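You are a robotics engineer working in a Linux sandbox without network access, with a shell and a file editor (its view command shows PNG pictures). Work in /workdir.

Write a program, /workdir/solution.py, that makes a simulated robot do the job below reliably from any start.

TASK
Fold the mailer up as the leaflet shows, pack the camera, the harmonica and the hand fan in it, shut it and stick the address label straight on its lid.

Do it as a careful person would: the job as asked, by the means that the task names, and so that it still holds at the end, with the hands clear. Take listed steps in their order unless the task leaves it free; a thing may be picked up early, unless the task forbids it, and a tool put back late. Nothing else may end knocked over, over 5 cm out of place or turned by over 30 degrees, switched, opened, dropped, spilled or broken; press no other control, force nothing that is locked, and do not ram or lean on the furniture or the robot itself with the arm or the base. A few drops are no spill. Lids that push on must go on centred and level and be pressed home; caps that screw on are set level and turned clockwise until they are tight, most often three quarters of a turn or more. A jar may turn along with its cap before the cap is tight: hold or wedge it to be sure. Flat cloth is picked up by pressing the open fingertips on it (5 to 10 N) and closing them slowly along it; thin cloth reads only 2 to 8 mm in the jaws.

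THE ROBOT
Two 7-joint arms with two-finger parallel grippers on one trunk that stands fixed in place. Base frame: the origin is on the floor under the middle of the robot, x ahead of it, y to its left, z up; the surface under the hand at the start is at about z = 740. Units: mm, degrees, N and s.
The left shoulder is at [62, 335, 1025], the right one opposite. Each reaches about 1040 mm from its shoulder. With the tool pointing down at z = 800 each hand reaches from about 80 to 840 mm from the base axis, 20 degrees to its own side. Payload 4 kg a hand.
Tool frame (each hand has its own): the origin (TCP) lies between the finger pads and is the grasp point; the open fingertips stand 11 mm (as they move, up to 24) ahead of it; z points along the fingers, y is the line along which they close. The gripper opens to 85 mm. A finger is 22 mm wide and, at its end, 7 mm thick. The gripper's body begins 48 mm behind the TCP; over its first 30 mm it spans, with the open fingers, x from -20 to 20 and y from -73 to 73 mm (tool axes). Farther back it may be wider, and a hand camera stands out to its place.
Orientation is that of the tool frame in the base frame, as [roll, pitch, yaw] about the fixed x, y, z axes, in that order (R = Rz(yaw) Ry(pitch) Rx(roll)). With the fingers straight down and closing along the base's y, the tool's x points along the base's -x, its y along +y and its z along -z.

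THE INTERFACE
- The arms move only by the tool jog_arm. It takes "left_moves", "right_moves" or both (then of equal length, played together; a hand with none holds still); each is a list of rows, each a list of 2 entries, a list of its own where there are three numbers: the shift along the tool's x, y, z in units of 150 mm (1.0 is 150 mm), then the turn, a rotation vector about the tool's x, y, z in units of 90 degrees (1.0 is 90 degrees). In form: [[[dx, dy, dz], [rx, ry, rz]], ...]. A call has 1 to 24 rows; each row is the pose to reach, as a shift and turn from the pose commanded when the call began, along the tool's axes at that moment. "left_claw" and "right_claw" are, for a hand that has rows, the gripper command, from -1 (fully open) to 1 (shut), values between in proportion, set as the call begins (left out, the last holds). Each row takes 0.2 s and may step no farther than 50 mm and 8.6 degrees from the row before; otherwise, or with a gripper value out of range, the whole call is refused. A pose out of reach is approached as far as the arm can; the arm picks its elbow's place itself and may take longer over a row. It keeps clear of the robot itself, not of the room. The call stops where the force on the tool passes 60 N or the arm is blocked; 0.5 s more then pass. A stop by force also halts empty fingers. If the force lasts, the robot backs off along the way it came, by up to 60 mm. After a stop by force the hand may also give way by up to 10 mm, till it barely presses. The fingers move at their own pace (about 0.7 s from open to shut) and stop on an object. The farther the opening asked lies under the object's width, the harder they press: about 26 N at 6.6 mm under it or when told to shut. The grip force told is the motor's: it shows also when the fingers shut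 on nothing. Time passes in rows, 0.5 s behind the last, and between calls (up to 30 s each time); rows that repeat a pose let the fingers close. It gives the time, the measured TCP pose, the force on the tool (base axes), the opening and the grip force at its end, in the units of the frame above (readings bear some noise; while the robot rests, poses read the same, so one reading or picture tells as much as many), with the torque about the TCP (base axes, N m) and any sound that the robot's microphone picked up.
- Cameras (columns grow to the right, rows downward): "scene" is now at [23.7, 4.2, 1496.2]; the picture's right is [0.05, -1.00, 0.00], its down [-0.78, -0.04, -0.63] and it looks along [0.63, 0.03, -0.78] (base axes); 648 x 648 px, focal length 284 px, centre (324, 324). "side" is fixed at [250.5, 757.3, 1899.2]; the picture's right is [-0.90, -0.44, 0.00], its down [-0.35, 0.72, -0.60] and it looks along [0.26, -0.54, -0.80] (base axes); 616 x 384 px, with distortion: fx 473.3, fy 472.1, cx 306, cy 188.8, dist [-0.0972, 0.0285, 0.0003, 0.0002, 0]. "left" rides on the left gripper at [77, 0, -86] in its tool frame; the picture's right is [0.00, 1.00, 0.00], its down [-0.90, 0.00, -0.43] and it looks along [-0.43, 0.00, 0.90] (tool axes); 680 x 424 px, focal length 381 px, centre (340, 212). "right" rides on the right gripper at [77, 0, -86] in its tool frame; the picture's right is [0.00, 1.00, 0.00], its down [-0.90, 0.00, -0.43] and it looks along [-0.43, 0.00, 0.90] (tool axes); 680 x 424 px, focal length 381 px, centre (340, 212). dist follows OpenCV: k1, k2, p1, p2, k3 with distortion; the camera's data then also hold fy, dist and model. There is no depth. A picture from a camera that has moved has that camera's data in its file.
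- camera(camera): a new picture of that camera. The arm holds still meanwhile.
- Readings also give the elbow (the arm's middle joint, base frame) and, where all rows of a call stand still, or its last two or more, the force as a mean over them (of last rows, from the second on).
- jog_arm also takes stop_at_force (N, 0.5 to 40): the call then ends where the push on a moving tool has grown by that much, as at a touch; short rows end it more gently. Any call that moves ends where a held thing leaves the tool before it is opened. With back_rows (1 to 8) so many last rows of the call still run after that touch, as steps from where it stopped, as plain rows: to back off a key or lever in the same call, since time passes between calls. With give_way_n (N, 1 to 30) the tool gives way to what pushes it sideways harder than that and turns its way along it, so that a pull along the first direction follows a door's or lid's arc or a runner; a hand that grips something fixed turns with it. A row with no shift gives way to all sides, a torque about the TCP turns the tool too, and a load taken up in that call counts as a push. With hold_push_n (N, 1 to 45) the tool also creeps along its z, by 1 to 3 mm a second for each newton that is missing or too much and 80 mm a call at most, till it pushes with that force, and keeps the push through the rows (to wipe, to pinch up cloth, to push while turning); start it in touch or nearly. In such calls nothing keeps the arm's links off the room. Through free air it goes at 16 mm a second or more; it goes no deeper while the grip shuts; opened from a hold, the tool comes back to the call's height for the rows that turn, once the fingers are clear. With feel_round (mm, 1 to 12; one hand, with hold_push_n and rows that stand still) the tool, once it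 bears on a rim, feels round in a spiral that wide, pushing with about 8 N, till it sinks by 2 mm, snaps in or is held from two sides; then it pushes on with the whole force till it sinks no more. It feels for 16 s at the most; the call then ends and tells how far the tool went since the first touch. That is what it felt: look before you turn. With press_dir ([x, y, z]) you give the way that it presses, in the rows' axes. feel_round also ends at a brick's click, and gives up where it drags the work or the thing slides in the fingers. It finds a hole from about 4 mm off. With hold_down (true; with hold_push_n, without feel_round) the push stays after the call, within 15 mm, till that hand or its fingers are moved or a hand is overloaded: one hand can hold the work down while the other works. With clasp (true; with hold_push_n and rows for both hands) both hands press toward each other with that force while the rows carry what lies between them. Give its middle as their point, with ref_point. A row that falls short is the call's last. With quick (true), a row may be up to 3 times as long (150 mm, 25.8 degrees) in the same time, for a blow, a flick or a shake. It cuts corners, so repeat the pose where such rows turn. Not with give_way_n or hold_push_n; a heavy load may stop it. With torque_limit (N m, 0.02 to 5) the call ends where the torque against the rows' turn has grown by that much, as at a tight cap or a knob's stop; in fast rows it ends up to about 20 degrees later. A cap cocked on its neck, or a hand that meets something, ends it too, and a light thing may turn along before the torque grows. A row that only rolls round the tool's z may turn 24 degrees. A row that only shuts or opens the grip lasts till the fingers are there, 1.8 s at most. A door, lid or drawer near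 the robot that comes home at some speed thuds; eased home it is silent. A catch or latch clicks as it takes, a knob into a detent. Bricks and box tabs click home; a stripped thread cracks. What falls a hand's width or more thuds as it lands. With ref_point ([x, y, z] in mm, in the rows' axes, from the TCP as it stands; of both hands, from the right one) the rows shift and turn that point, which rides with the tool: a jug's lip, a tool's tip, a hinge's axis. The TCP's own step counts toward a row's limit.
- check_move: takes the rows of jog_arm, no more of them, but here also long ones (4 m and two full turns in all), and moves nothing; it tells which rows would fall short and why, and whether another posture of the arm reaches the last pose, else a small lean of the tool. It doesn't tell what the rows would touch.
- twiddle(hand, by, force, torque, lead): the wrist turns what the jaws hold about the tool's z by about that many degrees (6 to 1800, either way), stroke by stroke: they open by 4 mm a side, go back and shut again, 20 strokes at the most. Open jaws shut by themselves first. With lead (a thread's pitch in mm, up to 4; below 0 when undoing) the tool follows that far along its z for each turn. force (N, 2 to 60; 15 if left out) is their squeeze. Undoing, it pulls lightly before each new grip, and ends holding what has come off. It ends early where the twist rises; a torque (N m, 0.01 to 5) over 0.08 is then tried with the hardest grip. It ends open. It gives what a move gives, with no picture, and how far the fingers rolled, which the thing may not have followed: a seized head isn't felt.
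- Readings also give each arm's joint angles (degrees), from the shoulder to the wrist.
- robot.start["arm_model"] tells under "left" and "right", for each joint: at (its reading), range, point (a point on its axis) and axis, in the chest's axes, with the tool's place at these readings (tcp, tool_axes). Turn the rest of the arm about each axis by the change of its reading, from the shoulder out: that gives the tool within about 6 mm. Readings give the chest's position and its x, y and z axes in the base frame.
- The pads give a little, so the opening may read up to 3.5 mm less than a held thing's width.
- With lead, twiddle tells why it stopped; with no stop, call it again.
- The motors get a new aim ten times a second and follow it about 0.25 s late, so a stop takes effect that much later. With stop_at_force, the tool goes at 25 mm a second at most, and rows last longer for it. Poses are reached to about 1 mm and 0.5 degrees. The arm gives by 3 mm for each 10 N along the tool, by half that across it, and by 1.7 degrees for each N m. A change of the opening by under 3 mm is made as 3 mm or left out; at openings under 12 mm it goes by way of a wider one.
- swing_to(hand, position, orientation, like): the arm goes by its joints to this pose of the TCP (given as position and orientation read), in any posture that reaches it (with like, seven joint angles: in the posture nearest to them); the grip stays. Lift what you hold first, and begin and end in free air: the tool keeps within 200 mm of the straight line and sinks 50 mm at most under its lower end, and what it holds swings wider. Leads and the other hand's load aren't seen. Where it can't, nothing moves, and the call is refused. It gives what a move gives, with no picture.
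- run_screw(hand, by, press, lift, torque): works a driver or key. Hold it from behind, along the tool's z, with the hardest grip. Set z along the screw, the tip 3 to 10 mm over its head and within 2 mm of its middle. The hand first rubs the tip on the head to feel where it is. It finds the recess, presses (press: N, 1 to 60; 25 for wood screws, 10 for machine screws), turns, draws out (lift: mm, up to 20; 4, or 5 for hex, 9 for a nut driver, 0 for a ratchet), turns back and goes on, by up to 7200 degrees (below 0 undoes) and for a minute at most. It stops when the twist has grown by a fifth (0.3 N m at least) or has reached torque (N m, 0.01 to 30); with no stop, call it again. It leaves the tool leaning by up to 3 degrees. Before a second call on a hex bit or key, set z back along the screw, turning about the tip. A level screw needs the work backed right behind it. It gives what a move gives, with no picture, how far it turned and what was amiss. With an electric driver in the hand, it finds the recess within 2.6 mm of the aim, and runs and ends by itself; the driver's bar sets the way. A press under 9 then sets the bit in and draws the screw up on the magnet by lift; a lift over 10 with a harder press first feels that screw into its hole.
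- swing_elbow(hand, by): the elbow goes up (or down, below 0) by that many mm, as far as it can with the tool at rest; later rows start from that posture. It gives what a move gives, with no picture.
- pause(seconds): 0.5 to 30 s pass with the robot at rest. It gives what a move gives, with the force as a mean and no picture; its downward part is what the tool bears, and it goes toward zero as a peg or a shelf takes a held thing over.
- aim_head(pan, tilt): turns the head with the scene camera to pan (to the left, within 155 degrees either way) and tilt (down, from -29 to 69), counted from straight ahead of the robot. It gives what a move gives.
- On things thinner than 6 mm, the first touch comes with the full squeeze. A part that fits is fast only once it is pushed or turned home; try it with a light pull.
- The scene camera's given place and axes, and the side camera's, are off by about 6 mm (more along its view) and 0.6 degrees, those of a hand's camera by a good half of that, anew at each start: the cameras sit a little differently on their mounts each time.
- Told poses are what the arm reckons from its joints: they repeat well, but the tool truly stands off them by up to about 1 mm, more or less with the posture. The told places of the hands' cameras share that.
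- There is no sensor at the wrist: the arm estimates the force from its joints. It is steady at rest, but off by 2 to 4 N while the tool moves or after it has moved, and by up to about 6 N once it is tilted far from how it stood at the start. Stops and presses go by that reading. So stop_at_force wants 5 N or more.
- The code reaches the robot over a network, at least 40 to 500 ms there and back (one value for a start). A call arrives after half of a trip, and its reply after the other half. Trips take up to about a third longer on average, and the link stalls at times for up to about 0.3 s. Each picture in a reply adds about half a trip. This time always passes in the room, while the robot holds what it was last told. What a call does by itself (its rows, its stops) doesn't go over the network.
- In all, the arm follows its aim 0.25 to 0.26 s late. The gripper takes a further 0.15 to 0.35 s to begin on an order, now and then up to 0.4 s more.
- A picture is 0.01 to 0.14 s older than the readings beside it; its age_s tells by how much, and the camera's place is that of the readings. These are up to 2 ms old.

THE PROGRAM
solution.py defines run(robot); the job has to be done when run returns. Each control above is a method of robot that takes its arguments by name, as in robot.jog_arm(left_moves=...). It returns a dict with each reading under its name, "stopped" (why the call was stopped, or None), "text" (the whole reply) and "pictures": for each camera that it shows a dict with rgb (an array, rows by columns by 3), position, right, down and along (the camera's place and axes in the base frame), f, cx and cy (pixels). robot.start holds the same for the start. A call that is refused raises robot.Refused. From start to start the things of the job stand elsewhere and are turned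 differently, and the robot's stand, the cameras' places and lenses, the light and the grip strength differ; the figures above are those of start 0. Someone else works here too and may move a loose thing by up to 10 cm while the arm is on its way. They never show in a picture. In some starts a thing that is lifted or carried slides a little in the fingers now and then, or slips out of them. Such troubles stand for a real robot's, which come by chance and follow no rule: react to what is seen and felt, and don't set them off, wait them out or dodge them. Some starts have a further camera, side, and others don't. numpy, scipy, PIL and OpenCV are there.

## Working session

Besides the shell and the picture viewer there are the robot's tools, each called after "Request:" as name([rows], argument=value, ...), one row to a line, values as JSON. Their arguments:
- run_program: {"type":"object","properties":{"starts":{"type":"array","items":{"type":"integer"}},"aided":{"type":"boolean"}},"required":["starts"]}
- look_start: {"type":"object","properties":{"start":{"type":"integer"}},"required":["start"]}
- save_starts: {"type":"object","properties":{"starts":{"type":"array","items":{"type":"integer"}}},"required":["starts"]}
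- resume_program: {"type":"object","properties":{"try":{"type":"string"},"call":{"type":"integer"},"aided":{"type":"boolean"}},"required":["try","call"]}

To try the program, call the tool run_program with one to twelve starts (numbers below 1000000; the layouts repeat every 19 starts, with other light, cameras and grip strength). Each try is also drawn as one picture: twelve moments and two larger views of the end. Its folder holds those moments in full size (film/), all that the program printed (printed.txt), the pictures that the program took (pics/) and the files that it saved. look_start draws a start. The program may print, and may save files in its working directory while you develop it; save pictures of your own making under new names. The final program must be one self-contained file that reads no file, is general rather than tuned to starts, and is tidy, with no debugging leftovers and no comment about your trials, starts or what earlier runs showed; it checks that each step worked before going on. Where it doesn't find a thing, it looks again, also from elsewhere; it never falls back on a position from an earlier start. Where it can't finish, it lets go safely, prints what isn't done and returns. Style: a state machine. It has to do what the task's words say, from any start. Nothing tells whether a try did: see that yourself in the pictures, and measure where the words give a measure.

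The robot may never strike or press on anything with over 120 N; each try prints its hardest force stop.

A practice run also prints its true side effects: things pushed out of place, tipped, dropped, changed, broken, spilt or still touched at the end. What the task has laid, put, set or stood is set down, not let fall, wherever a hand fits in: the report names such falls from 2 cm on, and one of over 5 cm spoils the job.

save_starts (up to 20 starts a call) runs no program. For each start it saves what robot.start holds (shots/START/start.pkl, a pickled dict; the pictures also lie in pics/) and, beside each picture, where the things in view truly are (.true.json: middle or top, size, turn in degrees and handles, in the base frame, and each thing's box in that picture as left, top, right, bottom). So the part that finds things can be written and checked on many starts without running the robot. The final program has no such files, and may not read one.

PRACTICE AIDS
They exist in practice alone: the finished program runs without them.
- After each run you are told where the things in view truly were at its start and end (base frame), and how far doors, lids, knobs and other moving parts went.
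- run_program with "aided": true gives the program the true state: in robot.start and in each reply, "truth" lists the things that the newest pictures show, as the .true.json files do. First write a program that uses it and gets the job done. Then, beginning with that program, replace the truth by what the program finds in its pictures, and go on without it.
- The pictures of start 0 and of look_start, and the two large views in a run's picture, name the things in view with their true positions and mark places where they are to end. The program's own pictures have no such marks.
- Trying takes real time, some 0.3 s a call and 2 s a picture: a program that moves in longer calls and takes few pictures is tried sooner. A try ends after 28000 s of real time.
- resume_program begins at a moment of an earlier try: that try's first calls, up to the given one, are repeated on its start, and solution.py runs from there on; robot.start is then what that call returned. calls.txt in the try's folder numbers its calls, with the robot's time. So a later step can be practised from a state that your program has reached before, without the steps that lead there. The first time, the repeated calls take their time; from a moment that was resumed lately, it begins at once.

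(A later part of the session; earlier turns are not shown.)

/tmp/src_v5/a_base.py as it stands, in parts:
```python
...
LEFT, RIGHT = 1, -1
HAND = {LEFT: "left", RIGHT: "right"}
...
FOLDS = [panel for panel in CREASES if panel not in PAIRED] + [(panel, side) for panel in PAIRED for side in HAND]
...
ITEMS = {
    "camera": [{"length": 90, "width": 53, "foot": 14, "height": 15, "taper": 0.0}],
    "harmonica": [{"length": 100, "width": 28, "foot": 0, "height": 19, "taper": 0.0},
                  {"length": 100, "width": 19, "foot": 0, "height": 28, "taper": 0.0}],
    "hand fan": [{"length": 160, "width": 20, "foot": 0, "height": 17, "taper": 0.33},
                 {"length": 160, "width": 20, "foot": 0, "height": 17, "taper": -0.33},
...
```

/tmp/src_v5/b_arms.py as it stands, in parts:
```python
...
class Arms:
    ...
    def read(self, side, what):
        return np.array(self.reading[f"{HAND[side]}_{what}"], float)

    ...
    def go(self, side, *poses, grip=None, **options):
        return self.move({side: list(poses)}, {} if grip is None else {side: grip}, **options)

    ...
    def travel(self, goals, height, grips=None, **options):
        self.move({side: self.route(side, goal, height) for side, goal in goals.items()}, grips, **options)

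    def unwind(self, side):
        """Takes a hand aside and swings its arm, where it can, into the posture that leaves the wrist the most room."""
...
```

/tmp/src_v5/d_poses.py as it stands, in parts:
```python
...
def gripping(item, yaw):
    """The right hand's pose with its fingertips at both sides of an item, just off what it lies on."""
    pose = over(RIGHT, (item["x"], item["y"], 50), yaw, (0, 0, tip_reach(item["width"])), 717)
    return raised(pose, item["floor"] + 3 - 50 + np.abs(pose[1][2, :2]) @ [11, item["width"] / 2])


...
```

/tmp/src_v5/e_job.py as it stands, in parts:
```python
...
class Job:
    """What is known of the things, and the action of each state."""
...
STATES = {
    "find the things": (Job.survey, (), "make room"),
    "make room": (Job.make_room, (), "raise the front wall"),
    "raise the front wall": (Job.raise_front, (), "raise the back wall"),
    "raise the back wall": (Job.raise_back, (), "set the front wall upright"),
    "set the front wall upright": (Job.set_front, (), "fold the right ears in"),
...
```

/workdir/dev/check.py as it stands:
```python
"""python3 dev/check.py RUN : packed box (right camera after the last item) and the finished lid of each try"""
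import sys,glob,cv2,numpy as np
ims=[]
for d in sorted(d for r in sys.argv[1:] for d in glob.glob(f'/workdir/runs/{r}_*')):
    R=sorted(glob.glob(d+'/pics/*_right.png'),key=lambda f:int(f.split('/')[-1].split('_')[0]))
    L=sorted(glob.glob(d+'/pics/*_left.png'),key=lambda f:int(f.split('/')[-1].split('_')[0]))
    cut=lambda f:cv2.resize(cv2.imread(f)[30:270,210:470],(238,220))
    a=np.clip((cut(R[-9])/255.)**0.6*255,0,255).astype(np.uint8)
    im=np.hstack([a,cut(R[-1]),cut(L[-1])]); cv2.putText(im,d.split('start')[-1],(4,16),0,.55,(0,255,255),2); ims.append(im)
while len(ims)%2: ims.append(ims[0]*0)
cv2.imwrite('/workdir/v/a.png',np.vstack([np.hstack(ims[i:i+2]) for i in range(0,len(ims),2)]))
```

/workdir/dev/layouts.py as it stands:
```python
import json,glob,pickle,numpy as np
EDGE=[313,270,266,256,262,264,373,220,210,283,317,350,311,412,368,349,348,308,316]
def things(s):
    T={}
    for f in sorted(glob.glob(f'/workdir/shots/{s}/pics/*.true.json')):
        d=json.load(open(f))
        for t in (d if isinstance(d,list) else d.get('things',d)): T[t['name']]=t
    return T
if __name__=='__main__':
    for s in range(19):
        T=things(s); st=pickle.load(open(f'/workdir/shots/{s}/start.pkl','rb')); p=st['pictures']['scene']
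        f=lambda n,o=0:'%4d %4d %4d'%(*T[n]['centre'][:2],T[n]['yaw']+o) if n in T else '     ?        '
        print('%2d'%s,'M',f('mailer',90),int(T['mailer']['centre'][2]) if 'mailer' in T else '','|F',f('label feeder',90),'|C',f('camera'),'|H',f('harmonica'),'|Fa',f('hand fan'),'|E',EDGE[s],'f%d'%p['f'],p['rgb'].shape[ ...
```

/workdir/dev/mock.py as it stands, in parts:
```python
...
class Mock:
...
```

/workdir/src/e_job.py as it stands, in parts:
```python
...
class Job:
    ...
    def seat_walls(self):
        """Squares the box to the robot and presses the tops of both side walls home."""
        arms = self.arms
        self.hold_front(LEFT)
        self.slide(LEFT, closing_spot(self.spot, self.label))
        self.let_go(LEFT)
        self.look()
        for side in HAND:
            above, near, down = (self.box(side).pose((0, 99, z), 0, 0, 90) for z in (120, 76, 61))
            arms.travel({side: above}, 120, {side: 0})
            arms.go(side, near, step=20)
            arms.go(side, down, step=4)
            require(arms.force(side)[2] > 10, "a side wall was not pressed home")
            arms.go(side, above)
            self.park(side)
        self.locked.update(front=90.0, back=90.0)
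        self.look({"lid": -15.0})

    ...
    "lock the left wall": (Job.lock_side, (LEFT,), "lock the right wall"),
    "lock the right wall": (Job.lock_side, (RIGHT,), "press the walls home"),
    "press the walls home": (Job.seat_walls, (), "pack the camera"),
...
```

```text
truly, at the start (base frame, mm): mailer middle [420.0, -34.0, 741.0], turned -83.0 degrees; camera middle [588.0, -354.0, 750.0], turned -36.0 degrees; mailer inside top [424.0, -34.0, 743.0], turned -83.0 degrees; harmonica middle [422.0, -371.0, 749.0], turned 90.0 degrees; hand fan middle [750.0, -205.0, 748.0], turned -110.0 degrees; address label middle [480.0, 370.0, 815.0], turned -102.0 degrees; mailer left back ear middle [500.0, 106.0, 741.0], turned to 0.0 degrees (shut 90.0, open 0.0); mailer left lid wing middle [600.0, 108.0, 741.0], turned to 0.0 degrees (shut 90.0, open 0.0); mailer left outer wall middle [403.0, 103.0, 741.0], turned to 0.0 degrees (shut 90.0, open 0.0); mailer left wall top middle [398.0, 140.0, 741.0], turned to 0.0 degrees (shut 90.0, open 0.0); mailer back wall middle [518.0, -22.0, 741.0], turned to -0.0 degrees (shut 90.0, open 0.0); mailer left inner wall middle [393.0, 177.0, 741.0], turned to 0.0 degrees (shut 90.0, open 0.0); mailer lid middle [614.0, -9.0, 741.0], turned to -0.0 degrees (shut 90.0, open 0.0); label feeder middle [517.0, 362.0, 777.0], turned -102.0 degrees; mailer tuck flap middle [707.0, 3.0, 741.0], turned to -0.0 degrees (shut 90.0, open 0.0); mailer left front ear middle [307.0, 81.0, 741.0], turned to -0.0 degrees (shut 90.0, open 0.0)
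truly, at the end (base frame, mm): mailer middle [459.0, 12.0, 741.0], turned -91.0 degrees; camera middle [462.0, 38.0, 753.0], turned -1.0 degrees; mailer inside top [463.0, 12.0, 743.0], turned -91.0 degrees; harmonica middle [462.0, -23.0, 752.0], turned 179.0 degrees; hand fan middle [448.0, 12.0, 771.0], turned -89.0 degrees; address label middle [457.0, 11.0, 810.0], turned -90.0 degrees; mailer right wall top middle [458.0, -89.0, 810.0], turned to 90.8 degrees (shut 90.0, open 0.0); mailer left wall top middle [460.0, 112.0, 810.0], turned to 90.7 degrees (shut 90.0, open 0.0); mailer right outer wall middle [458.0, -92.0, 776.0], turned to 89.6 degrees (shut 90.0, open 0.0); mailer left outer wall middle [460.0, 115.0, 776.0], turned to 89.6 degrees (shut 90.0, open 0.0); mailer right lid wing middle [459.0, -78.0, 782.0], turned to 94.9 degrees (shut 90.0, open 0.0); mailer left lid wing middle [461.0, 101.0, 782.0], turned to 95.2 degrees (shut 90.0, open 0.0); mailer left front ear middle [425.0, 112.0, 775.0], turned to 89.6 degrees (shut 90.0, open 0.0); mailer right front ear middle [422.0, -88.0, 775.0], turned to 89.6 degrees (shut 90.0, open 0.0); mailer right inner wall middle [458.0, -85.0, 776.0], turned to 88.6 degrees (shut 90.0, open 0.0); mailer left inner wall middle [460.0, 108.0, 776.0], turned to 88.7 degrees (shut 90.0, open 0.0)
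truly, parts that move: mailer left back ear turns from 90 (shut) to 0 (open) degrees: 0 at the start, -2.7 to 90 on the way, 89.6 at the end; mailer left lid wing turns from 90 (shut) to 0 (open) degrees: 0 at the start, 0 to 168.2 on the way, 95.2 at the end; mailer left outer wall turns from 90 (shut) to 0 (open) degrees: 0 at the start, 0 to 90.4 on the way, 89.6 at the end; mailer left wall top turns from 90 (shut) to 0 (open) degrees: 0 at the start, -1.2 to 98.4 on the way, 90.7 at the end; mailer back wall turns from 90 (shut) to 0 (open) degrees: -0 at the start, -0 to 91.1 on the way, 90.6 at the end; mailer left inner wall turns from 90 (shut) to 0 (open) degrees: 0 at the start, 0 to 109.8 on the way, 88.7 at the end; mailer lid turns from 90 (shut) to 0 (open) degrees: -0 at the start, -16.2 to 91.5 on the way, 91.5 at the end; mailer tuck flap turns from 90 (shut) to 0 (open) degrees: -0 at the start, -0.6 to 113.4 on the way, 88.1 at the end

start 4011: the program ran to its end; ended at 860 s after 400 calls; force stops 0; side effects: none; picture: runs/147_start4011/film.png
truly, at the start (base frame, mm): mailer middle [373.0, -15.0, 741.0], turned -89.0 degrees; camera middle [422.0, -415.0, 750.0], turned -77.0 degrees; mailer inside top [377.0, -15.0, 743.0], turned -89.0 degrees; harmonica middle [704.0, -291.0, 749.0], turned 48.0 degrees; hand fan middle [559.0, -345.0, 748.0], turned -129.0 degrees; address label middle [595.0, 304.0, 815.0], turned -86.0 degrees; mailer left lid wing middle [566.0, 107.0, 741.0], turned to 0.0 degrees (shut 90.0, open 0.0); mailer left back ear middle [467.0, 116.0, 741.0], turned to 0.0 degrees (shut 90.0, open 0.0); mailer lid middle [568.0, -11.0, 741.0], turned to -0.0 degrees (shut 90.0, open 0.0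); mailer back wall middle [471.0, -13.0, 741.0], turned to -0.0 degrees (shut 90.0, open 0.0); mailer tuck flap middle [661.0, -9.0, 741.0], turned to -0.0 degrees (shut 90.0, open 0.0); mailer left outer wall middle [370.0, 123.0, 741.0], turned to 0.0 degrees (shut 90.0, open 0.0); mailer left wall top middle [369.0, 161.0, 741.0], turned to 0.0 degrees (shut 90.0, open 0.0); label feeder middle [633.0, 306.0, 777.0], turned -86.0 degrees; mailer left inner wall middle [368.0, 198.0, 741.0], turned to 0.0 degrees (shut 90.0, open 0.0); mailer right inner wall middle [377.0, -228.0, 741.0], turned to 0.0 degrees (shut 90.0, open 0.0)
truly, at the end (base frame, mm): mailer middle [464.0, 11.0, 741.0], turned -91.0 degrees; camera middle [465.0, 36.0, 753.0], turned -1.0 degrees; mailer inside top [468.0, 11.0, 743.0], turned -91.0 degrees; harmonica middle [461.0, -24.0, 752.0], turned 179.0 degrees; hand fan middle [452.0, 13.0, 771.0], turned -88.0 degrees; address label middle [461.0, 10.0, 810.0], turned -89.0 degrees; mailer right wall top middle [462.0, -90.0, 811.0], turned to 89.7 degrees (shut 90.0, open 0.0); mailer left wall top middle [465.0, 111.0, 811.0], turned to 89.7 degrees (shut 90.0, open 0.0); mailer right outer wall middle [462.0, -93.0, 776.0], turned to 89.6 degrees (shut 90.0, open 0.0); mailer right lid wing middle [463.0, -80.0, 782.0], turned to 94.0 degrees (shut 90.0, open 0.0); mailer left outer wall middle [465.0, 114.0, 776.0], turned to 89.6 degrees (shut 90.0, open 0.0); mailer left lid wing middle [466.0, 101.0, 782.0], turned to 94.1 degrees (shut 90.0, open 0.0); mailer left front ear middle [429.0, 111.0, 775.0], turned to 89.6 degrees (shut 90.0, open 0.0); mailer right front ear middle [427.0, -89.0, 775.0], turned to 89.6 degrees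 (shut 90.0, open 0.0); mailer right inner wall middle [462.0, -86.0, 777.0], turned to 89.7 degrees (shut 90.0, open 0.0); mailer left inner wall middle [465.0, 107.0, 777.0], turned to 89.7 degrees (shut 90.0, open 0.0)
truly, parts that move: mailer left lid wing turns from 90 (shut) to 0 (open) degrees: 0 at the start, 0 to 166.6 on the way, 94.1 at the end; mailer left back ear turns from 90 (shut) to 0 (open) degrees: 0 at the start, -3.9 to 90 on the way, 89.6 at the end; mailer lid turns from 90 (shut) to 0 (open) degrees: -0 at the start, -17.7 to 91.5 on the way, 91.5 at the end; mailer back wall turns from 90 (shut) to 0 (open) degrees: -0 at the start, -0 to 91.1 on the way, 90.6 at the end; mailer tuck flap turns from 90 (shut) to 0 (open) degrees: -0 at the start, -0.6 to 112 on the way, 88.1 at the end; mailer left outer wall turns from 90 (shut) to 0 (open) degrees: 0 at the start, 0 to 90.4 on the way, 89.6 at the end; mailer left wall top turns from 90 (shut) to 0 (open) degrees: 0 at the start, -1.3 to 98.8 on the way, 89.7 at the end; mailer left inner wall turns from 90 (shut) to 0 (open) degrees: 0 at the start, 0 to 106.8 on the way, 89.7 at the end
```

```bash
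cd /workdir && tail -150 runs/147_start3015/calls.txt | awk '{printf "%s:%s:%s ",$1,$2,substr($4,1,3)}'; echo; cat dev/kin.py | head -70; python3 dev/check.py 147
```

```text
322:609.0:jog 323:610.2:jog 324:612.0:jog 325:613.5:jog 326:614.4:jog 327:615.2:jog 328:616.0:jog 329:618.2:jog 330:619.4:jog 331:623.6:jog 332:626.2:pau 333:628.8:jog 334:629.9:jog 335:631.9:jog 336:632.0:cam 337:632.2:cam 338:638.6:jog 339:640.4:jog 340:641.4:jog 341:643.2:jog 342:647.2:jog 343:647.4:cam 344:647.6:cam 345:647.8:cam 346:654.1:jog 347:655.0:jog 348:655.8:jog 349:656.6:jog 350:657.4:jog 351:658.8:jog 352:659.6:jog 353:660.5:jog 354:661.3:jog 355:662.1:jog 356:664.4:jog 357:665.4:swi 358:666.6:jog 359:670.4:jog 360:673.4:jog 361:675.0:swi 362:676.2:jog 363:678.4:jog 364:678.5:cam 365:678.7:cam 366:679.0:cam 367:685.8:jog 368:686.7:jog 369:687.5:jog 370:688.3:jog 371:689.2:jog 372:690.6:jog 373:691.4:jog 374:692.2:jog 375:693.0:jog 376:693.9:jog 377:696.1:jog 378:696.9:swi 379:698.1:jog 380:704.8:jog 381:707.8:jog 382:709.4:swi 383:710.6:jog 384:712.8:jog 385:712.9:cam 386:713.2:cam 387:713.4:cam 388:720.0:jog 389:720.9:jog 390:721.7:jog 391:722.5:jog 392:723.3:jog 393:724.7:jog 394:725.5:jog 395:726.4:jog 396:727.2:jog 397:728.0:jog 398:730.2:jog 399:731.1:swi 400:732.3:jog 401:738.9:jog 402:741.8:jog 403:743.3:swi 404:744.5:jog 405:746.7:jog 406:746.9:cam 407:747.1:cam 408:747.3:cam 409:754.1:jog 410:755.0:jog 411:755.8:jog 412:756.6:jog 413:757.5:jog 414:758.9:jog 415:759.7:jog 416:760.5:jog 417:761.3:jog 418:762.1:jog 419:764.4:jog 420:765.3:swi 421:766.5:jog 422:772.9:jog 423:776.5:jog 424:778.8:swi 425:780.1:jog 426:782.4:jog 427:782.5:cam 428:782.7:cam 429:782.9:cam 430:789.5:jog 431:790.3:jog 432:791.1:jog 433:791.9:jog 434:792.7:jog 435:794.2:jog 436:795.0:jog 437:795.8:jog 438:796.6:jog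 439:797.5:jog 440:799.7:jog 441:800.6:swi 442:801.8:jog 443:808.4:jog 444:811.2:jog 445:812.8:swi 446:814.0:jog 447:816.2:jog 448:816.3:cam 449:816.5:cam 450:816.7:cam 451:823.3:jog 452:824.1:jog 453:825.0:jog 454:825.8:jog 455:826.6:jog 456:828.0:jog 457:828.9:jog 458:829.7:jog 459:830.5:jog 460:831.4:jog 461:833.6:jog 462:834.5:swi 463:835.7:jog 464:842.5:jog 465:845.4:jog 466:846.9:swi 467:848.1:jog 468:850.4:jog 469:850.5:cam 470:850.7:cam 471:850.9:cam 
import pickle,numpy as np,math
from scipy.spatial.transform import Rotation as Rot
AM=pickle.load(open('/workdir/shots/0/start.pkl','rb'))['arm_model']
def rod(a,t):
    K=np.array([[0,-a[2],a[1]],[a[2],0,-a[0]],[-a[1],a[0],0]]); return np.eye(3)+math.sin(t)*K+(1-math.cos(t))*K@K
class Arm:
    def __init__(s,h):
        m=AM[h]; s.h=h; s.at=np.radians(m['at']); s.lo,s.hi=np.radians(m['range']).T
        s.pt=np.array(m['point'])+[0,0,1025]; s.ax=np.array(m['axis']); s.ax/=np.linalg.norm(s.ax,axis=1)[:,None]
        s.tcp=np.array(m['tcp'])+[0,0,1025]; s.R0=np.array(m['tool_axes']).T
    def fk(s,q):
        R=np.eye(3); t=np.zeros(3); P=[];A=[]
        for i in range(7):
            P.append(R@s.pt[i]+t); A.append(R@s.ax[i])
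            Ri=rod(s.ax[i],q[i]-s.at[i]); t=t+R@(s.pt[i]-Ri@s.pt[i]); R=R@Ri
        return R@s.tcp+t,R@s.R0,np.array(P),np.array(A)
    def ik(s,p,R,q,it=60):
        q=q.copy()
        for _ in range(it):
            x,Rx,P,A=s.fk(q)
            e=np.r_[(p-x)/300,Rot.from_matrix(R@Rx.T).as_rotvec()]
            J=np.vstack([np.cross(A,x-P).T/300,A.T])
            m=np.radians(20); g=np.maximum(0,s.lo+m-q)-np.maximum(0,q-s.hi+m)
            if np.linalg.norm(e)<1e-3 and _>3: break
            Jp=J.T@np.linalg.inv(J@J.T+1e-3*np.eye(6))
            dq=Jp@e+(np.eye(7)-Jp@J)@g*0.3
            dq*=min(1,0.2/np.abs(dq).max()); q=np.clip(q+dq,s.lo,s.hi)
        return q,np.linalg.norm(e)*300
if __name__=='__main__':
    a=Arm('right'); x,R,P,A=a.fk(np.radians([39.8, 48.2, 52.1, 117.8, -57.4, 44.3, -123.6])); print(x,P[3])
    print(np.linalg.norm(P[3]-P[1]),np.linalg.norm(P[5]-P[3]),np.linalg.norm(x-P[5]))
```

View /workdir/runs/147_start3015/film.png

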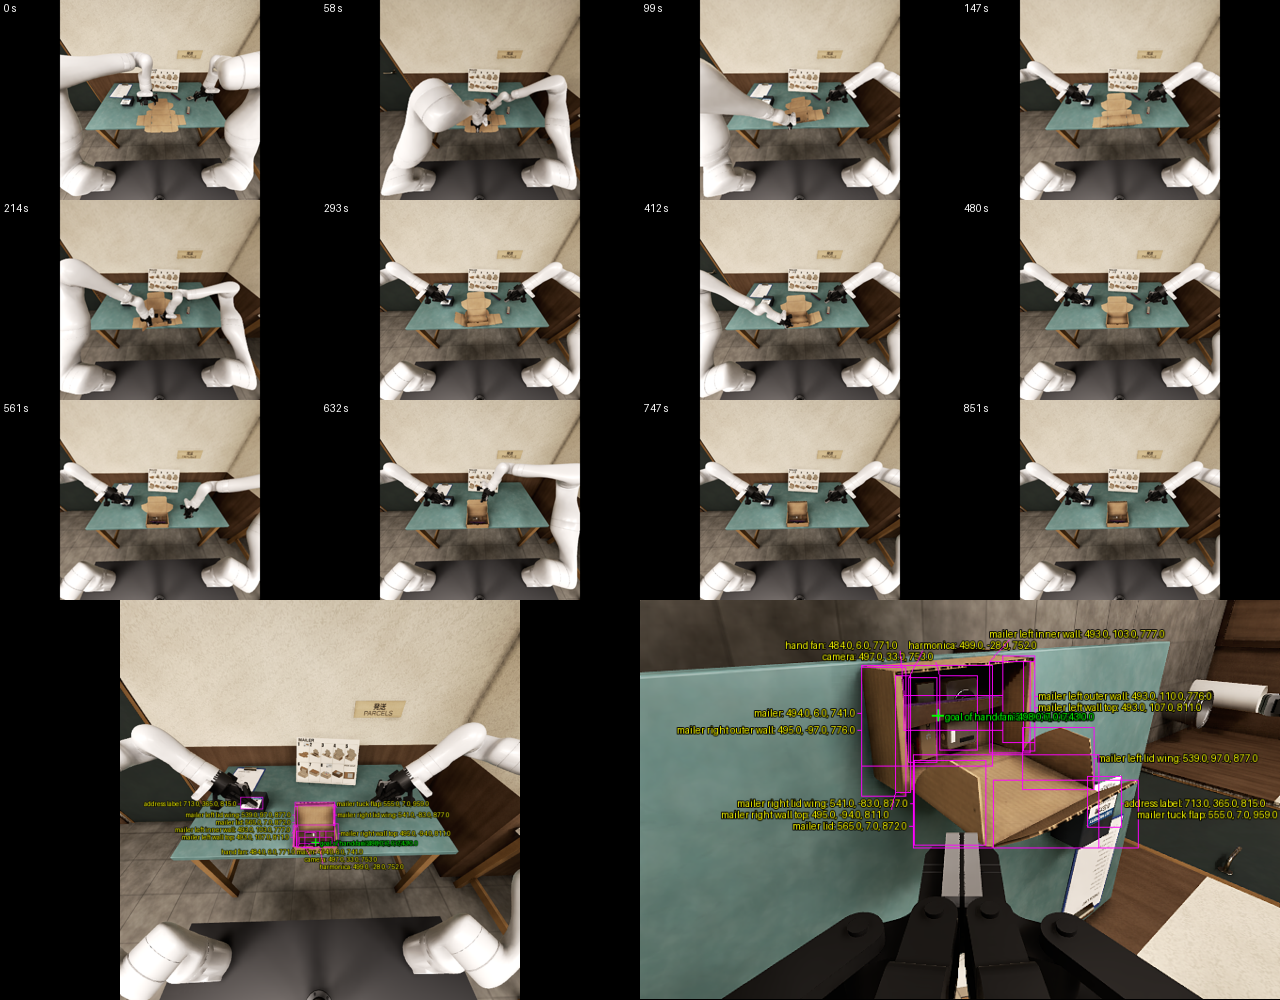

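View /workdir/v/a.png

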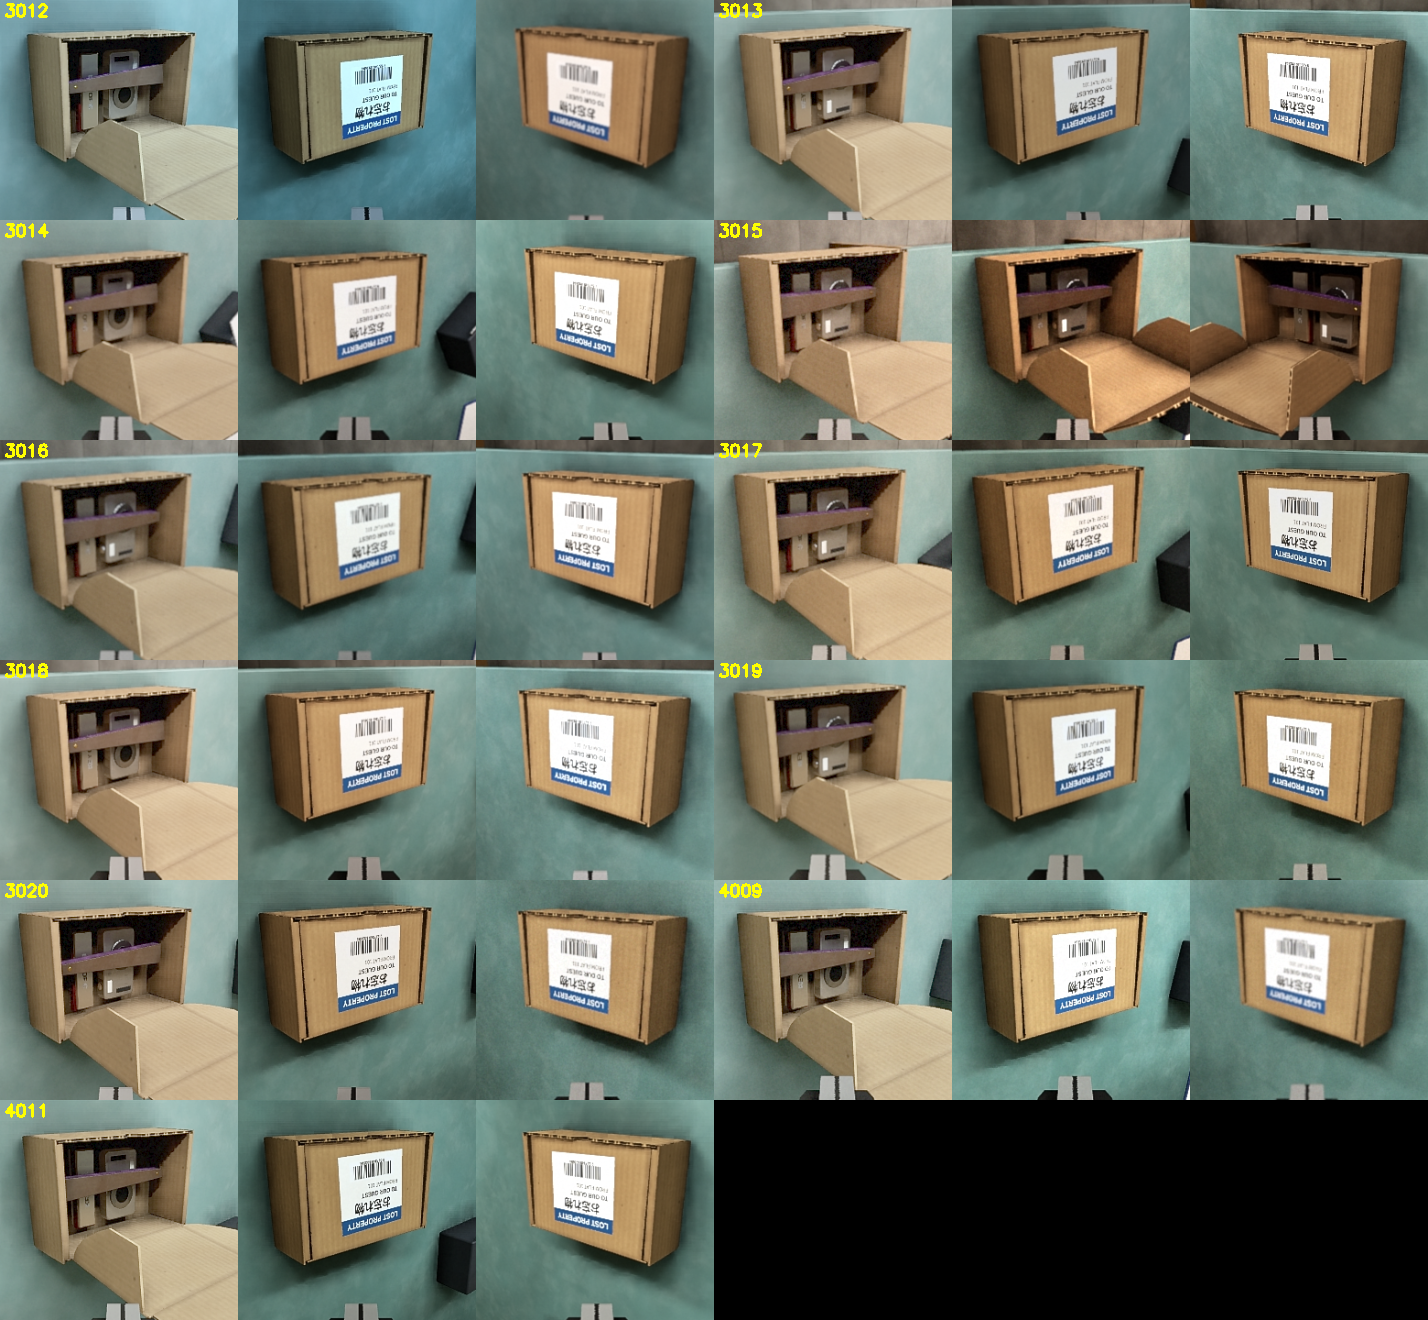

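```bash
cd /workdir && cat dev/dry.py dev/dry_all.py dev/mock.py | head -150; cat dev/t_span2.py | head -40
```

```text
"""python3 dev/dry.py layout [x,y] : dry run of the whole job with stub eyes"""
import sys,os
sys.path.insert(0,'/workdir/dev')
import mock; from mock import Mock,cloud
from layouts import things,EDGE
MOCK=1
for f in ('a_base','b_arms','c_eyes','d_poses','e_job'): exec(open(f'/workdir/src/{f}.py').read())
src=open('/workdir/dev/clear.py').read(); exec(src[src.index('def grid'):src.index('GR=')]); exec(src[src.index('def sdf'):src.index('def clearance')])
GR={k:grid(cv2.convexHull(np.array([(u,s*v) for u,v in o for s in ((1,) if k in PAIRED else (1,-1))],'f4'))[:,0],6) for k,o in OUTLINES.items() if k!='top'}
def panels(m):
    return {(k,s):Frame.of(m,s).place(folded(k,g,{n:m[(n,s) if n in PAIRED else n] for n in CREASES})) for k,g in GR.items() for s in (HAND if k in PAIRED else [1])}
def dry(layout,spot=None,only=None,check=True,start=None,yaw=0,quiet=False):
    T=things(layout); m=Mock(layout,quiet=True); m.start['text']=''; job=Job(m); out={}; low=[]
    P=lambda n,o=0:{'x':T[n]['centre'][0],'y':T[n]['centre'][1],'yaw':T[n]['yaw']+o}
    blank={**dict.fromkeys(FOLDS,0.0),**P('mailer',90)}; label=P('address label',90)
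    e=job.eyes; e.view=lambda c:None; job.table_view=lambda s:None; e.find_blank=lambda v:dict(blank); e.calibrate=lambda v,b:(b,1); e.find_label=lambda v:label
    e.follow=lambda v,b,w:(b,1); e.find_item=lambda v,n,x=None:{**P(n),**ITEMS[n][0],"floor":0}; e.likeness=lambda *a:1; e.fit=lambda v,k,s,t,sp:(t,1); e.bare_table=lambda *a:map_points(0)[...,0]>EDGE[layout]
    globals()['choose_spot']=lambda *a:{'x':spot[0],'y':spot[1],'yaw':yaw}
    if start: blank.update(start)
    job.has=lambda n:True; job.arms.opening=lambda s:(ITEMS[state[9:]][0]['width'] if state.startswith('pack') else 3) if m.W[HAND[s]]<1 else m.W[HAND[s]]
    def flag(k,v,worse=min):
        d=out.setdefault(state,{}); d[k]=worse(v,d.get(k,v))
    travel=job.arms.travel
    def checked(goals,height,grips=None,**k):
        if job.mailer and check:
            Q=panels(job.mailer)
            for s,g in goals.items():
                way=job.arms.steps(s,job.arms.route(s,g,height),12,4); W=(grips or {}).get(s,m.W[HAND[s]])
                for i,(p,R) in enumerate(way):
                    if min(np.linalg.norm(p-way[0][0]),np.linalg.norm(p-g[0]))<15: continue
                    for key,q in Q.items():
                        d=sdf((q-p)@R,W).min()
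                        if d<8: flag(f'{HAND[s]} near {key}',round(d))
        travel(goals,height,grips,**k)
    job.arms.travel=checked
    F=Frame.of(label)
    def feeder(C):
        if job.mailer and job.mailer['x']==spot[0] and job.mailer['y']==spot[1]: low.append(np.c_[Frame.of(job.mailer).local(C[C[:,2]<TABLE+79]),np.full((C[:,2]<TABLE+79).sum(),list(STATES).index(state))])
        if 'label' in state: return 99
        d=np.abs(F.local(C)-[38,0,0])-[59,60,75]; return (np.linalg.norm(np.maximum(d,0),axis=1)+np.minimum(d.max(1),0)).min()
    m.obst=[('feeder',feeder)]
    for state,(action,args,_) in STATES.items():
        n=len(m.log)
        try: action(job,*args)
        except Trouble as t: flag('TROUBLE '+str(t),0)
        for b in m.log[n:]:
            for k,v in b.items(): flag(k,v,max if 'far' in k or 'ik' in k else min)
        if state==only: break
    return out,np.vstack(low) if low else None,m.t
def show(out,skip=('wrist straight',)):
    for s,d in out.items():
        d={k:v for k,v in d.items() if not any(x in k for x in skip)}
        if d: print('  ',s,':',', '.join(f'{k} {v}' for k,v in d.items()))
if __name__=='__main__':
    out,low,t=dry(int(sys.argv[1]),(sp:=tuple(map(float,sys.argv[2].split(',')))),yaw=sp[2]); show(out,()); print('t',t)
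    for i in np.unique(low[:,3]):
        L=low[(low[:,3]==i)&(low[:,1]>130)]
        if len(L): print(list(STATES)[int(i)],cv2.approxPolyDP(cv2.convexHull(L[:,:2].astype('f4')),8,True)[:,0].round().astype(int).tolist())
exec(open('/workdir/dev/dry.py').read().split("if __name__")[0])
import json
S=json.load(open('/workdir/v/spots.json'))
for s in sys.argv[1:]:
    p=S[s]; out,low,t=dry(int(s),(p['x'],p['y']),yaw=p['yaw']); print(s,list(p.values()))
    for d in out.values():
        for k in list(d):
            if (k=='hands' and d[k]>=18) or ('body low' in k and d[k]>=0) or ('near (' in k and d[k]>=3): del d[k]
    show(out)
"""Dry run: echoes poses, reports reach / clearance problems."""
import sys,pickle,numpy as np,math
sys.path.insert(0,'/workdir/dev')
from kin import Arm
from scipy.spatial.transform import Rotation as Rot
from scipy.spatial import cKDTree
def reach(w): return math.sqrt(57.5**2-(w/2-5.7)**2)-33
def cloud(W):
    t=reach(W); P=[]
    for z,hw,hx in [(t,W/2+7.3,11),(t-9,W/2+7.3,11),(t-18,W/2+7.3,11),(t-34,W/2+20,13),(t-50,W/2+32-W/12,14),(-48,50+W*.27,20),(-64,62+W*.13,20),(-78,58+W*.17,20)]:
        P+=[(x,y,z) for x in (-hx,hx) for y in ([-hw,hw,-W/2,W/2] if z>-20 else np.linspace(-hw,hw,7))]
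    for z in range(-50,-320,-20):
        r=37 if z>-140 else 46
        P+=[(r*math.cos(a),r*math.sin(a),z) for a in np.arange(0,6.28,.52)]
    P+=[(x,y,z) for x in (55,78,100) for y in (-21,21) for z in (-115,-80)]
    P+=[(85,y,z) for y in (-45,0,45) for z in (-150,-175,-200)]
    return np.array(P)
class Mock:
    class Refused(Exception): pass
    def __init__(s,start=18,quiet=False):
        s.start=pickle.load(open(f'/workdir/shots/{start}/start.pkl','rb')); s.t=0; s.arm={h:Arm(h) for h in ('left','right')}
        s.p={h:np.array(s.start[h+'_position']) for h in s.arm}; s.R={h:Rot.from_euler('xyz',s.start[h+'_orientation'],degrees=True).as_matrix() for h in s.arm}
        s.q={h:np.radians(s.start[h+'_joint angles']) for h in s.arm}; s.W={h:85 for h in s.arm}; s.log=[]; s.quiet=quiet; s.obst=[]
    def reply(s):
        r={'t':s.t,'stopped':None,'text':'','pictures':{c:None for c in ('scene','left','right','side')},'truth':[]}
        for h in s.arm:
            r.update({h+'_position':s.p[h],h+'_orientation':Rot.from_matrix(s.R[h]).as_euler('xyz',degrees=True),h+'_contact_force':[0,0,0],h+'_moment':[0,0,0],h+'_grip_width':s.W[h],h+'_gripper_force':0,h+'_joint angles':np.degrees(s.q[h])})
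        return r
    def camera(s,camera): return s.reply()
    def pause(s,seconds): s.t+=seconds; return s.reply()
    def aim_head(s,**k): return s.reply()
    def swing_to(s,hand,position,orientation,like=None):
        s.p[hand]=np.array(position); s.R[hand]=Rot.from_euler('xyz',orientation,degrees=True).as_matrix()
        s.q[hand]=s.arm[hand].ik(s.p[hand],s.R[hand],np.radians(like),200)[0]; return s.reply()
    def jog_arm(s,**k):
        base={h:(s.p[h].copy(),s.R[h].copy()) for h in s.arm}; bad={}
        def flag(key,val,worse=max): bad[key]=round(worse(val,bad.get(key,val)))
        for h in s.arm:
            if h+'_claw' in k: s.W[h]=(1-k[h+'_claw'])*42.5
        n=len(k.get('left_moves') or k['right_moves']); assert n<=24
        for i in range(n):
            for h in s.arm:
                if h+'_moves' not in k: continue
                d,r=k[h+'_moves'][i]; p=base[h][0]+base[h][1]@np.array(d)*150; R=base[h][1]@Rot.from_rotvec(np.array(r)*90,degrees=True).as_matrix()
                assert np.linalg.norm(p-s.p[h])<50.01 and Rot.from_matrix(R.T@s.R[h]).magnitude()<np.radians(8.61)
                s.p[h],s.R[h]=p,R
                w=p-309.5*R[:,2]; sp=np.linalg.norm(w-[62,335 if h=='left' else -335,1025])
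                if sp<262: flag(h+' near',sp,min)
                if sp>712: flag(h+' far',sp)
                if w[0]<175 and abs(w[1])<400 and w[2]<1150: flag(h+' chest x',w[0],min)
                s.q[h],e=s.arm[h].ik(p,R,s.q[h],25)
                if e>3: flag(h+' ik '+str(np.where(np.minimum(s.q[h]-s.arm[h].lo,s.arm[h].hi-s.q[h])<.01)[0]+1),e)
                if abs(s.q[h][5])<np.radians(8): flag(h+' wrist straight',abs(np.degrees(s.q[h][5])),min)
            C={h:s.p[h]+cloud(s.W[h])@s.R[h].T for h in s.arm}
            d=cKDTree(C['left']).query(C['right'])[0].min()
            if d<22: flag('hands',d,min)
            for h in s.arm:
                if h+'_moves' not in k: continue
                z=C[h][24:,2].min()-740
                if z<8: flag(h+' body low',z,min)
                for name,f in s.obst:
                    c=f(C[h])
                    if c<8: flag(h+' '+name,c,min)
        s.t+=n*.2+.5
        if bad:
            s.log.append(bad)
            if not s.quiet: print('   !!',bad)
        return s.reply()
if __name__=='__main__':
    ns={'MOCK':1}; src=open('/workdir/solution.py').read()
    src+='''
def tr(a,tag='',joints=False): print(tag,end='; ')
_tb=[None]
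def true_box(a): return BOX
def locate(a): return BOX
'''
    exec(src,ns); ns['BOX']=ns['Frame'](*map(float,sys.argv[1].split(',')))
    m=Mock(); a=ns['Arms'](m); ns['home'](a); m.start=m.reply(); ns['run'](m); print('t',m.t)
import pickle,glob,json,sys
MOCK=1
for f in ('a_base','b_arms','c_eyes','d_poses','e_job'): exec(open(f'/workdir/src/{f}.py').read())
G=pickle.load(open('/workdir/v/wrists.pkl','rb'))
def spans(spot):
    F=Frame.of(spot)
    return {k:np.linalg.norm(F.place(np.array(v))-shoulder_of(k[0]),axis=1) for k,v in G.items()}
if __name__=='__main__':
    seen=set()
    for d in sorted(glob.glob('/workdir/runs/*')):
        cks=sorted(glob.glob(d+'/ck_*.pkl'))
        for f in cks:
            c=pickle.load(open(f,'rb'))
            if c['state']=='raise the left wall' and int(d.split('/')[-1][:3])>=84:
                s=int(d.split('start')[1]); m=c['job']['mailer']; sp=c['job']['spot']
                if s in seen: break
                seen.add(s)
                S=spans(m); lo=sorted(S,key=lambda k:S[k].min())[:2]; hi=max(S,key=lambda k:S[k].max())
                print(s%19,s,[round(v) for v in sp.values()],[round(m[k]) for k in sp],[(k[:3],'t'*k[3],round(S[k].min())) for k in lo],(hi[:3],round(S[hi].max())))
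                break
```

```bash
cd /workdir && cat > dev/t_close.py <<'EOF'
"""python3 dev/t_close.py x,y ... : dry run of the closing phase"""
import sys
sys.path.insert(0,'/workdir/dev')
from mock import Mock
MOCK=1
for f in ('a_base','b_arms','c_eyes','d_poses','e_job'): exec(open(f'/workdir/src/{f}.py').read())
def dry(x,y,yaw=0,label=(560,380,0)):
    m=Mock(0,quiet=True); m.start['text']=''; job=Job(m); out={}
    job.locked={k:90.0 for k in FOLDS if k in('front','back') or (not isinstance(k,str) and k[0]!='wing')}
    job.mailer={**dict.fromkeys(FOLDS,0.0),'x':x,'y':y,'yaw':yaw,**job.locked,'lid':-15.0}
    job.label=dict(zip(('x','y','yaw'),label)); job.spot={'x':x+15,'y':y,'yaw':0}
    globals()['closing_spot']=lambda *a:{'x':x,'y':y,'yaw':yaw}
    e=job.eyes; e.view=lambda c:None; e.find_label=lambda v:job.label; e.follow=lambda v,b,w:(b,1); e.fit=lambda v,k,s,t,sp:(t,1)
    job.has=lambda n:True; job.arms.opening=lambda s:3 if m.W[HAND[s]]<1 else m.W[HAND[s]]; job.arms.force=lambda s:np.array([0,0,12.])
    job.arms.wound_up=lambda s:False
    for s in HAND: job.arms.unwind(s)
    job.items={n:{**ITEMS[n][0],'x':550,'y':-350,'yaw':0,'floor':0} for n in ITEMS}
    def pick(n): job.grasp=gripping(job.items[n],0); job.arms.travel({RIGHT:job.grasp},110,{RIGHT:job.items[n]['width']}); job.holding[RIGHT]=n
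    job.pick=pick; job.set_down=lambda n,p,g:(job.arms.go(RIGHT,p),job.holding.pop(RIGHT))
    names=list(STATES)
    for state in names[names.index('press the walls home'):]:
        action,args,_=STATES[state]; n=len(m.log)
        try: action(job,*args)
        except Trouble as t: out.setdefault(state,{})['TROUBLE '+str(t)]=0
        for b in m.log[n:]:
            for k,v in b.items():
                if any(w in k for w in ('far','ik','near')):
                    d=out.setdefault(state,{}); d[k]=(min if 'near' in k else max)(v,d.get(k,v))
    return out
for a in sys.argv[1:]:
    print(a)
    for s,d in dry(*map(float,a.split(','))).items(): print('   ',s,d)
EOF
python3 dev/t_close.py 462,10 494,6 505,10 505,-30 462,-60 490,-60; python3 -c "
import sys; sys.path.insert(0,'dev')
from layouts import EDGE; print(EDGE)"; cat v/spots.json | head -c 1500
```

```text
462,10
    fold the tuck flap {'right near': 255}
494,6
    shut the lid {'right far': 738, 'right ik [4 6]': 30, 'left far': 714}
505,10
    fold the right wing {'left far': 714}
    shut the lid {'right far': 748, 'right ik [4]': 15, 'right ik [4 6]': 106, 'left far': 721}
505,-30
    fold the right wing {'left far': 724}
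    shut the lid {'right far': 752, 'right ik [4 6]': 115, 'left far': 740, 'left ik [4]': 21}
462,-60
    fold the tuck flap {'right near': 215, 'right ik [4]': 46}
    shut the lid {'right far': 713, 'left far': 724}
490,-60
    fold the right wing {'left far': 719}
    fold the tuck flap {'right near': 241, 'right ik [4]': 3}
    shut the lid {'right far': 740, 'right ik [4 6]': 44, 'left far': 744, 'left ik [4 6]': 72}
[313, 270, 266, 256, 262, 264, 373, 220, 210, 283, 317, 350, 311, 412, 368, 349, 348, 308, 316]
{"0": {"x": 456.0, "y": -30.0, "yaw": 0.0}, "1": {"x": 396.0, "y": -30.0, "yaw": 0.0}, "2": {"x": 402.0, "y": -10.0, "yaw": 0.0}, "3": {"x": 390.0, "y": -50.0, "yaw": 5.0}, "4": {"x": 432.0, "y": -140.0, "yaw": -15.0}, "5": {"x": 450.0, "y": 0.0, "yaw": 0.0}, "6": {"x": 456.0, "y": -40.0, "yaw": 0.0}, "7": {"x": 444.0, "y": 0.0, "yaw": 0.0}, "8": {"x": 396.0, "y": -40.0, "yaw": 0.0}, "9": {"x": 444.0, "y": -20.0, "yaw": 0.0}, "10": {"x": 456.0, "y": 0.0, "yaw": 0.0}, "11": {"x": 456.0, "y": 60.0, "yaw": 0.0}, "12": {"x": 426.0, "y": -90.0, "yaw": -5.0}, "13": {"x": 492.0, "y": 0.0, "yaw": 0.0}, "14": {"x": 450.0, "y": -20.0, "yaw": 0.0}, "15": {"x": 450.0, "y": -70.0, "yaw": 0.0}, "16": {"x": 456.0, "y": 0.0, "yaw": 0.0}, "17": {"x": 456.0, "y": 0.0, "yaw": 0.0}, "18": {"x": 456.0, "y": 0.0, "yaw": 0.0}}
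```

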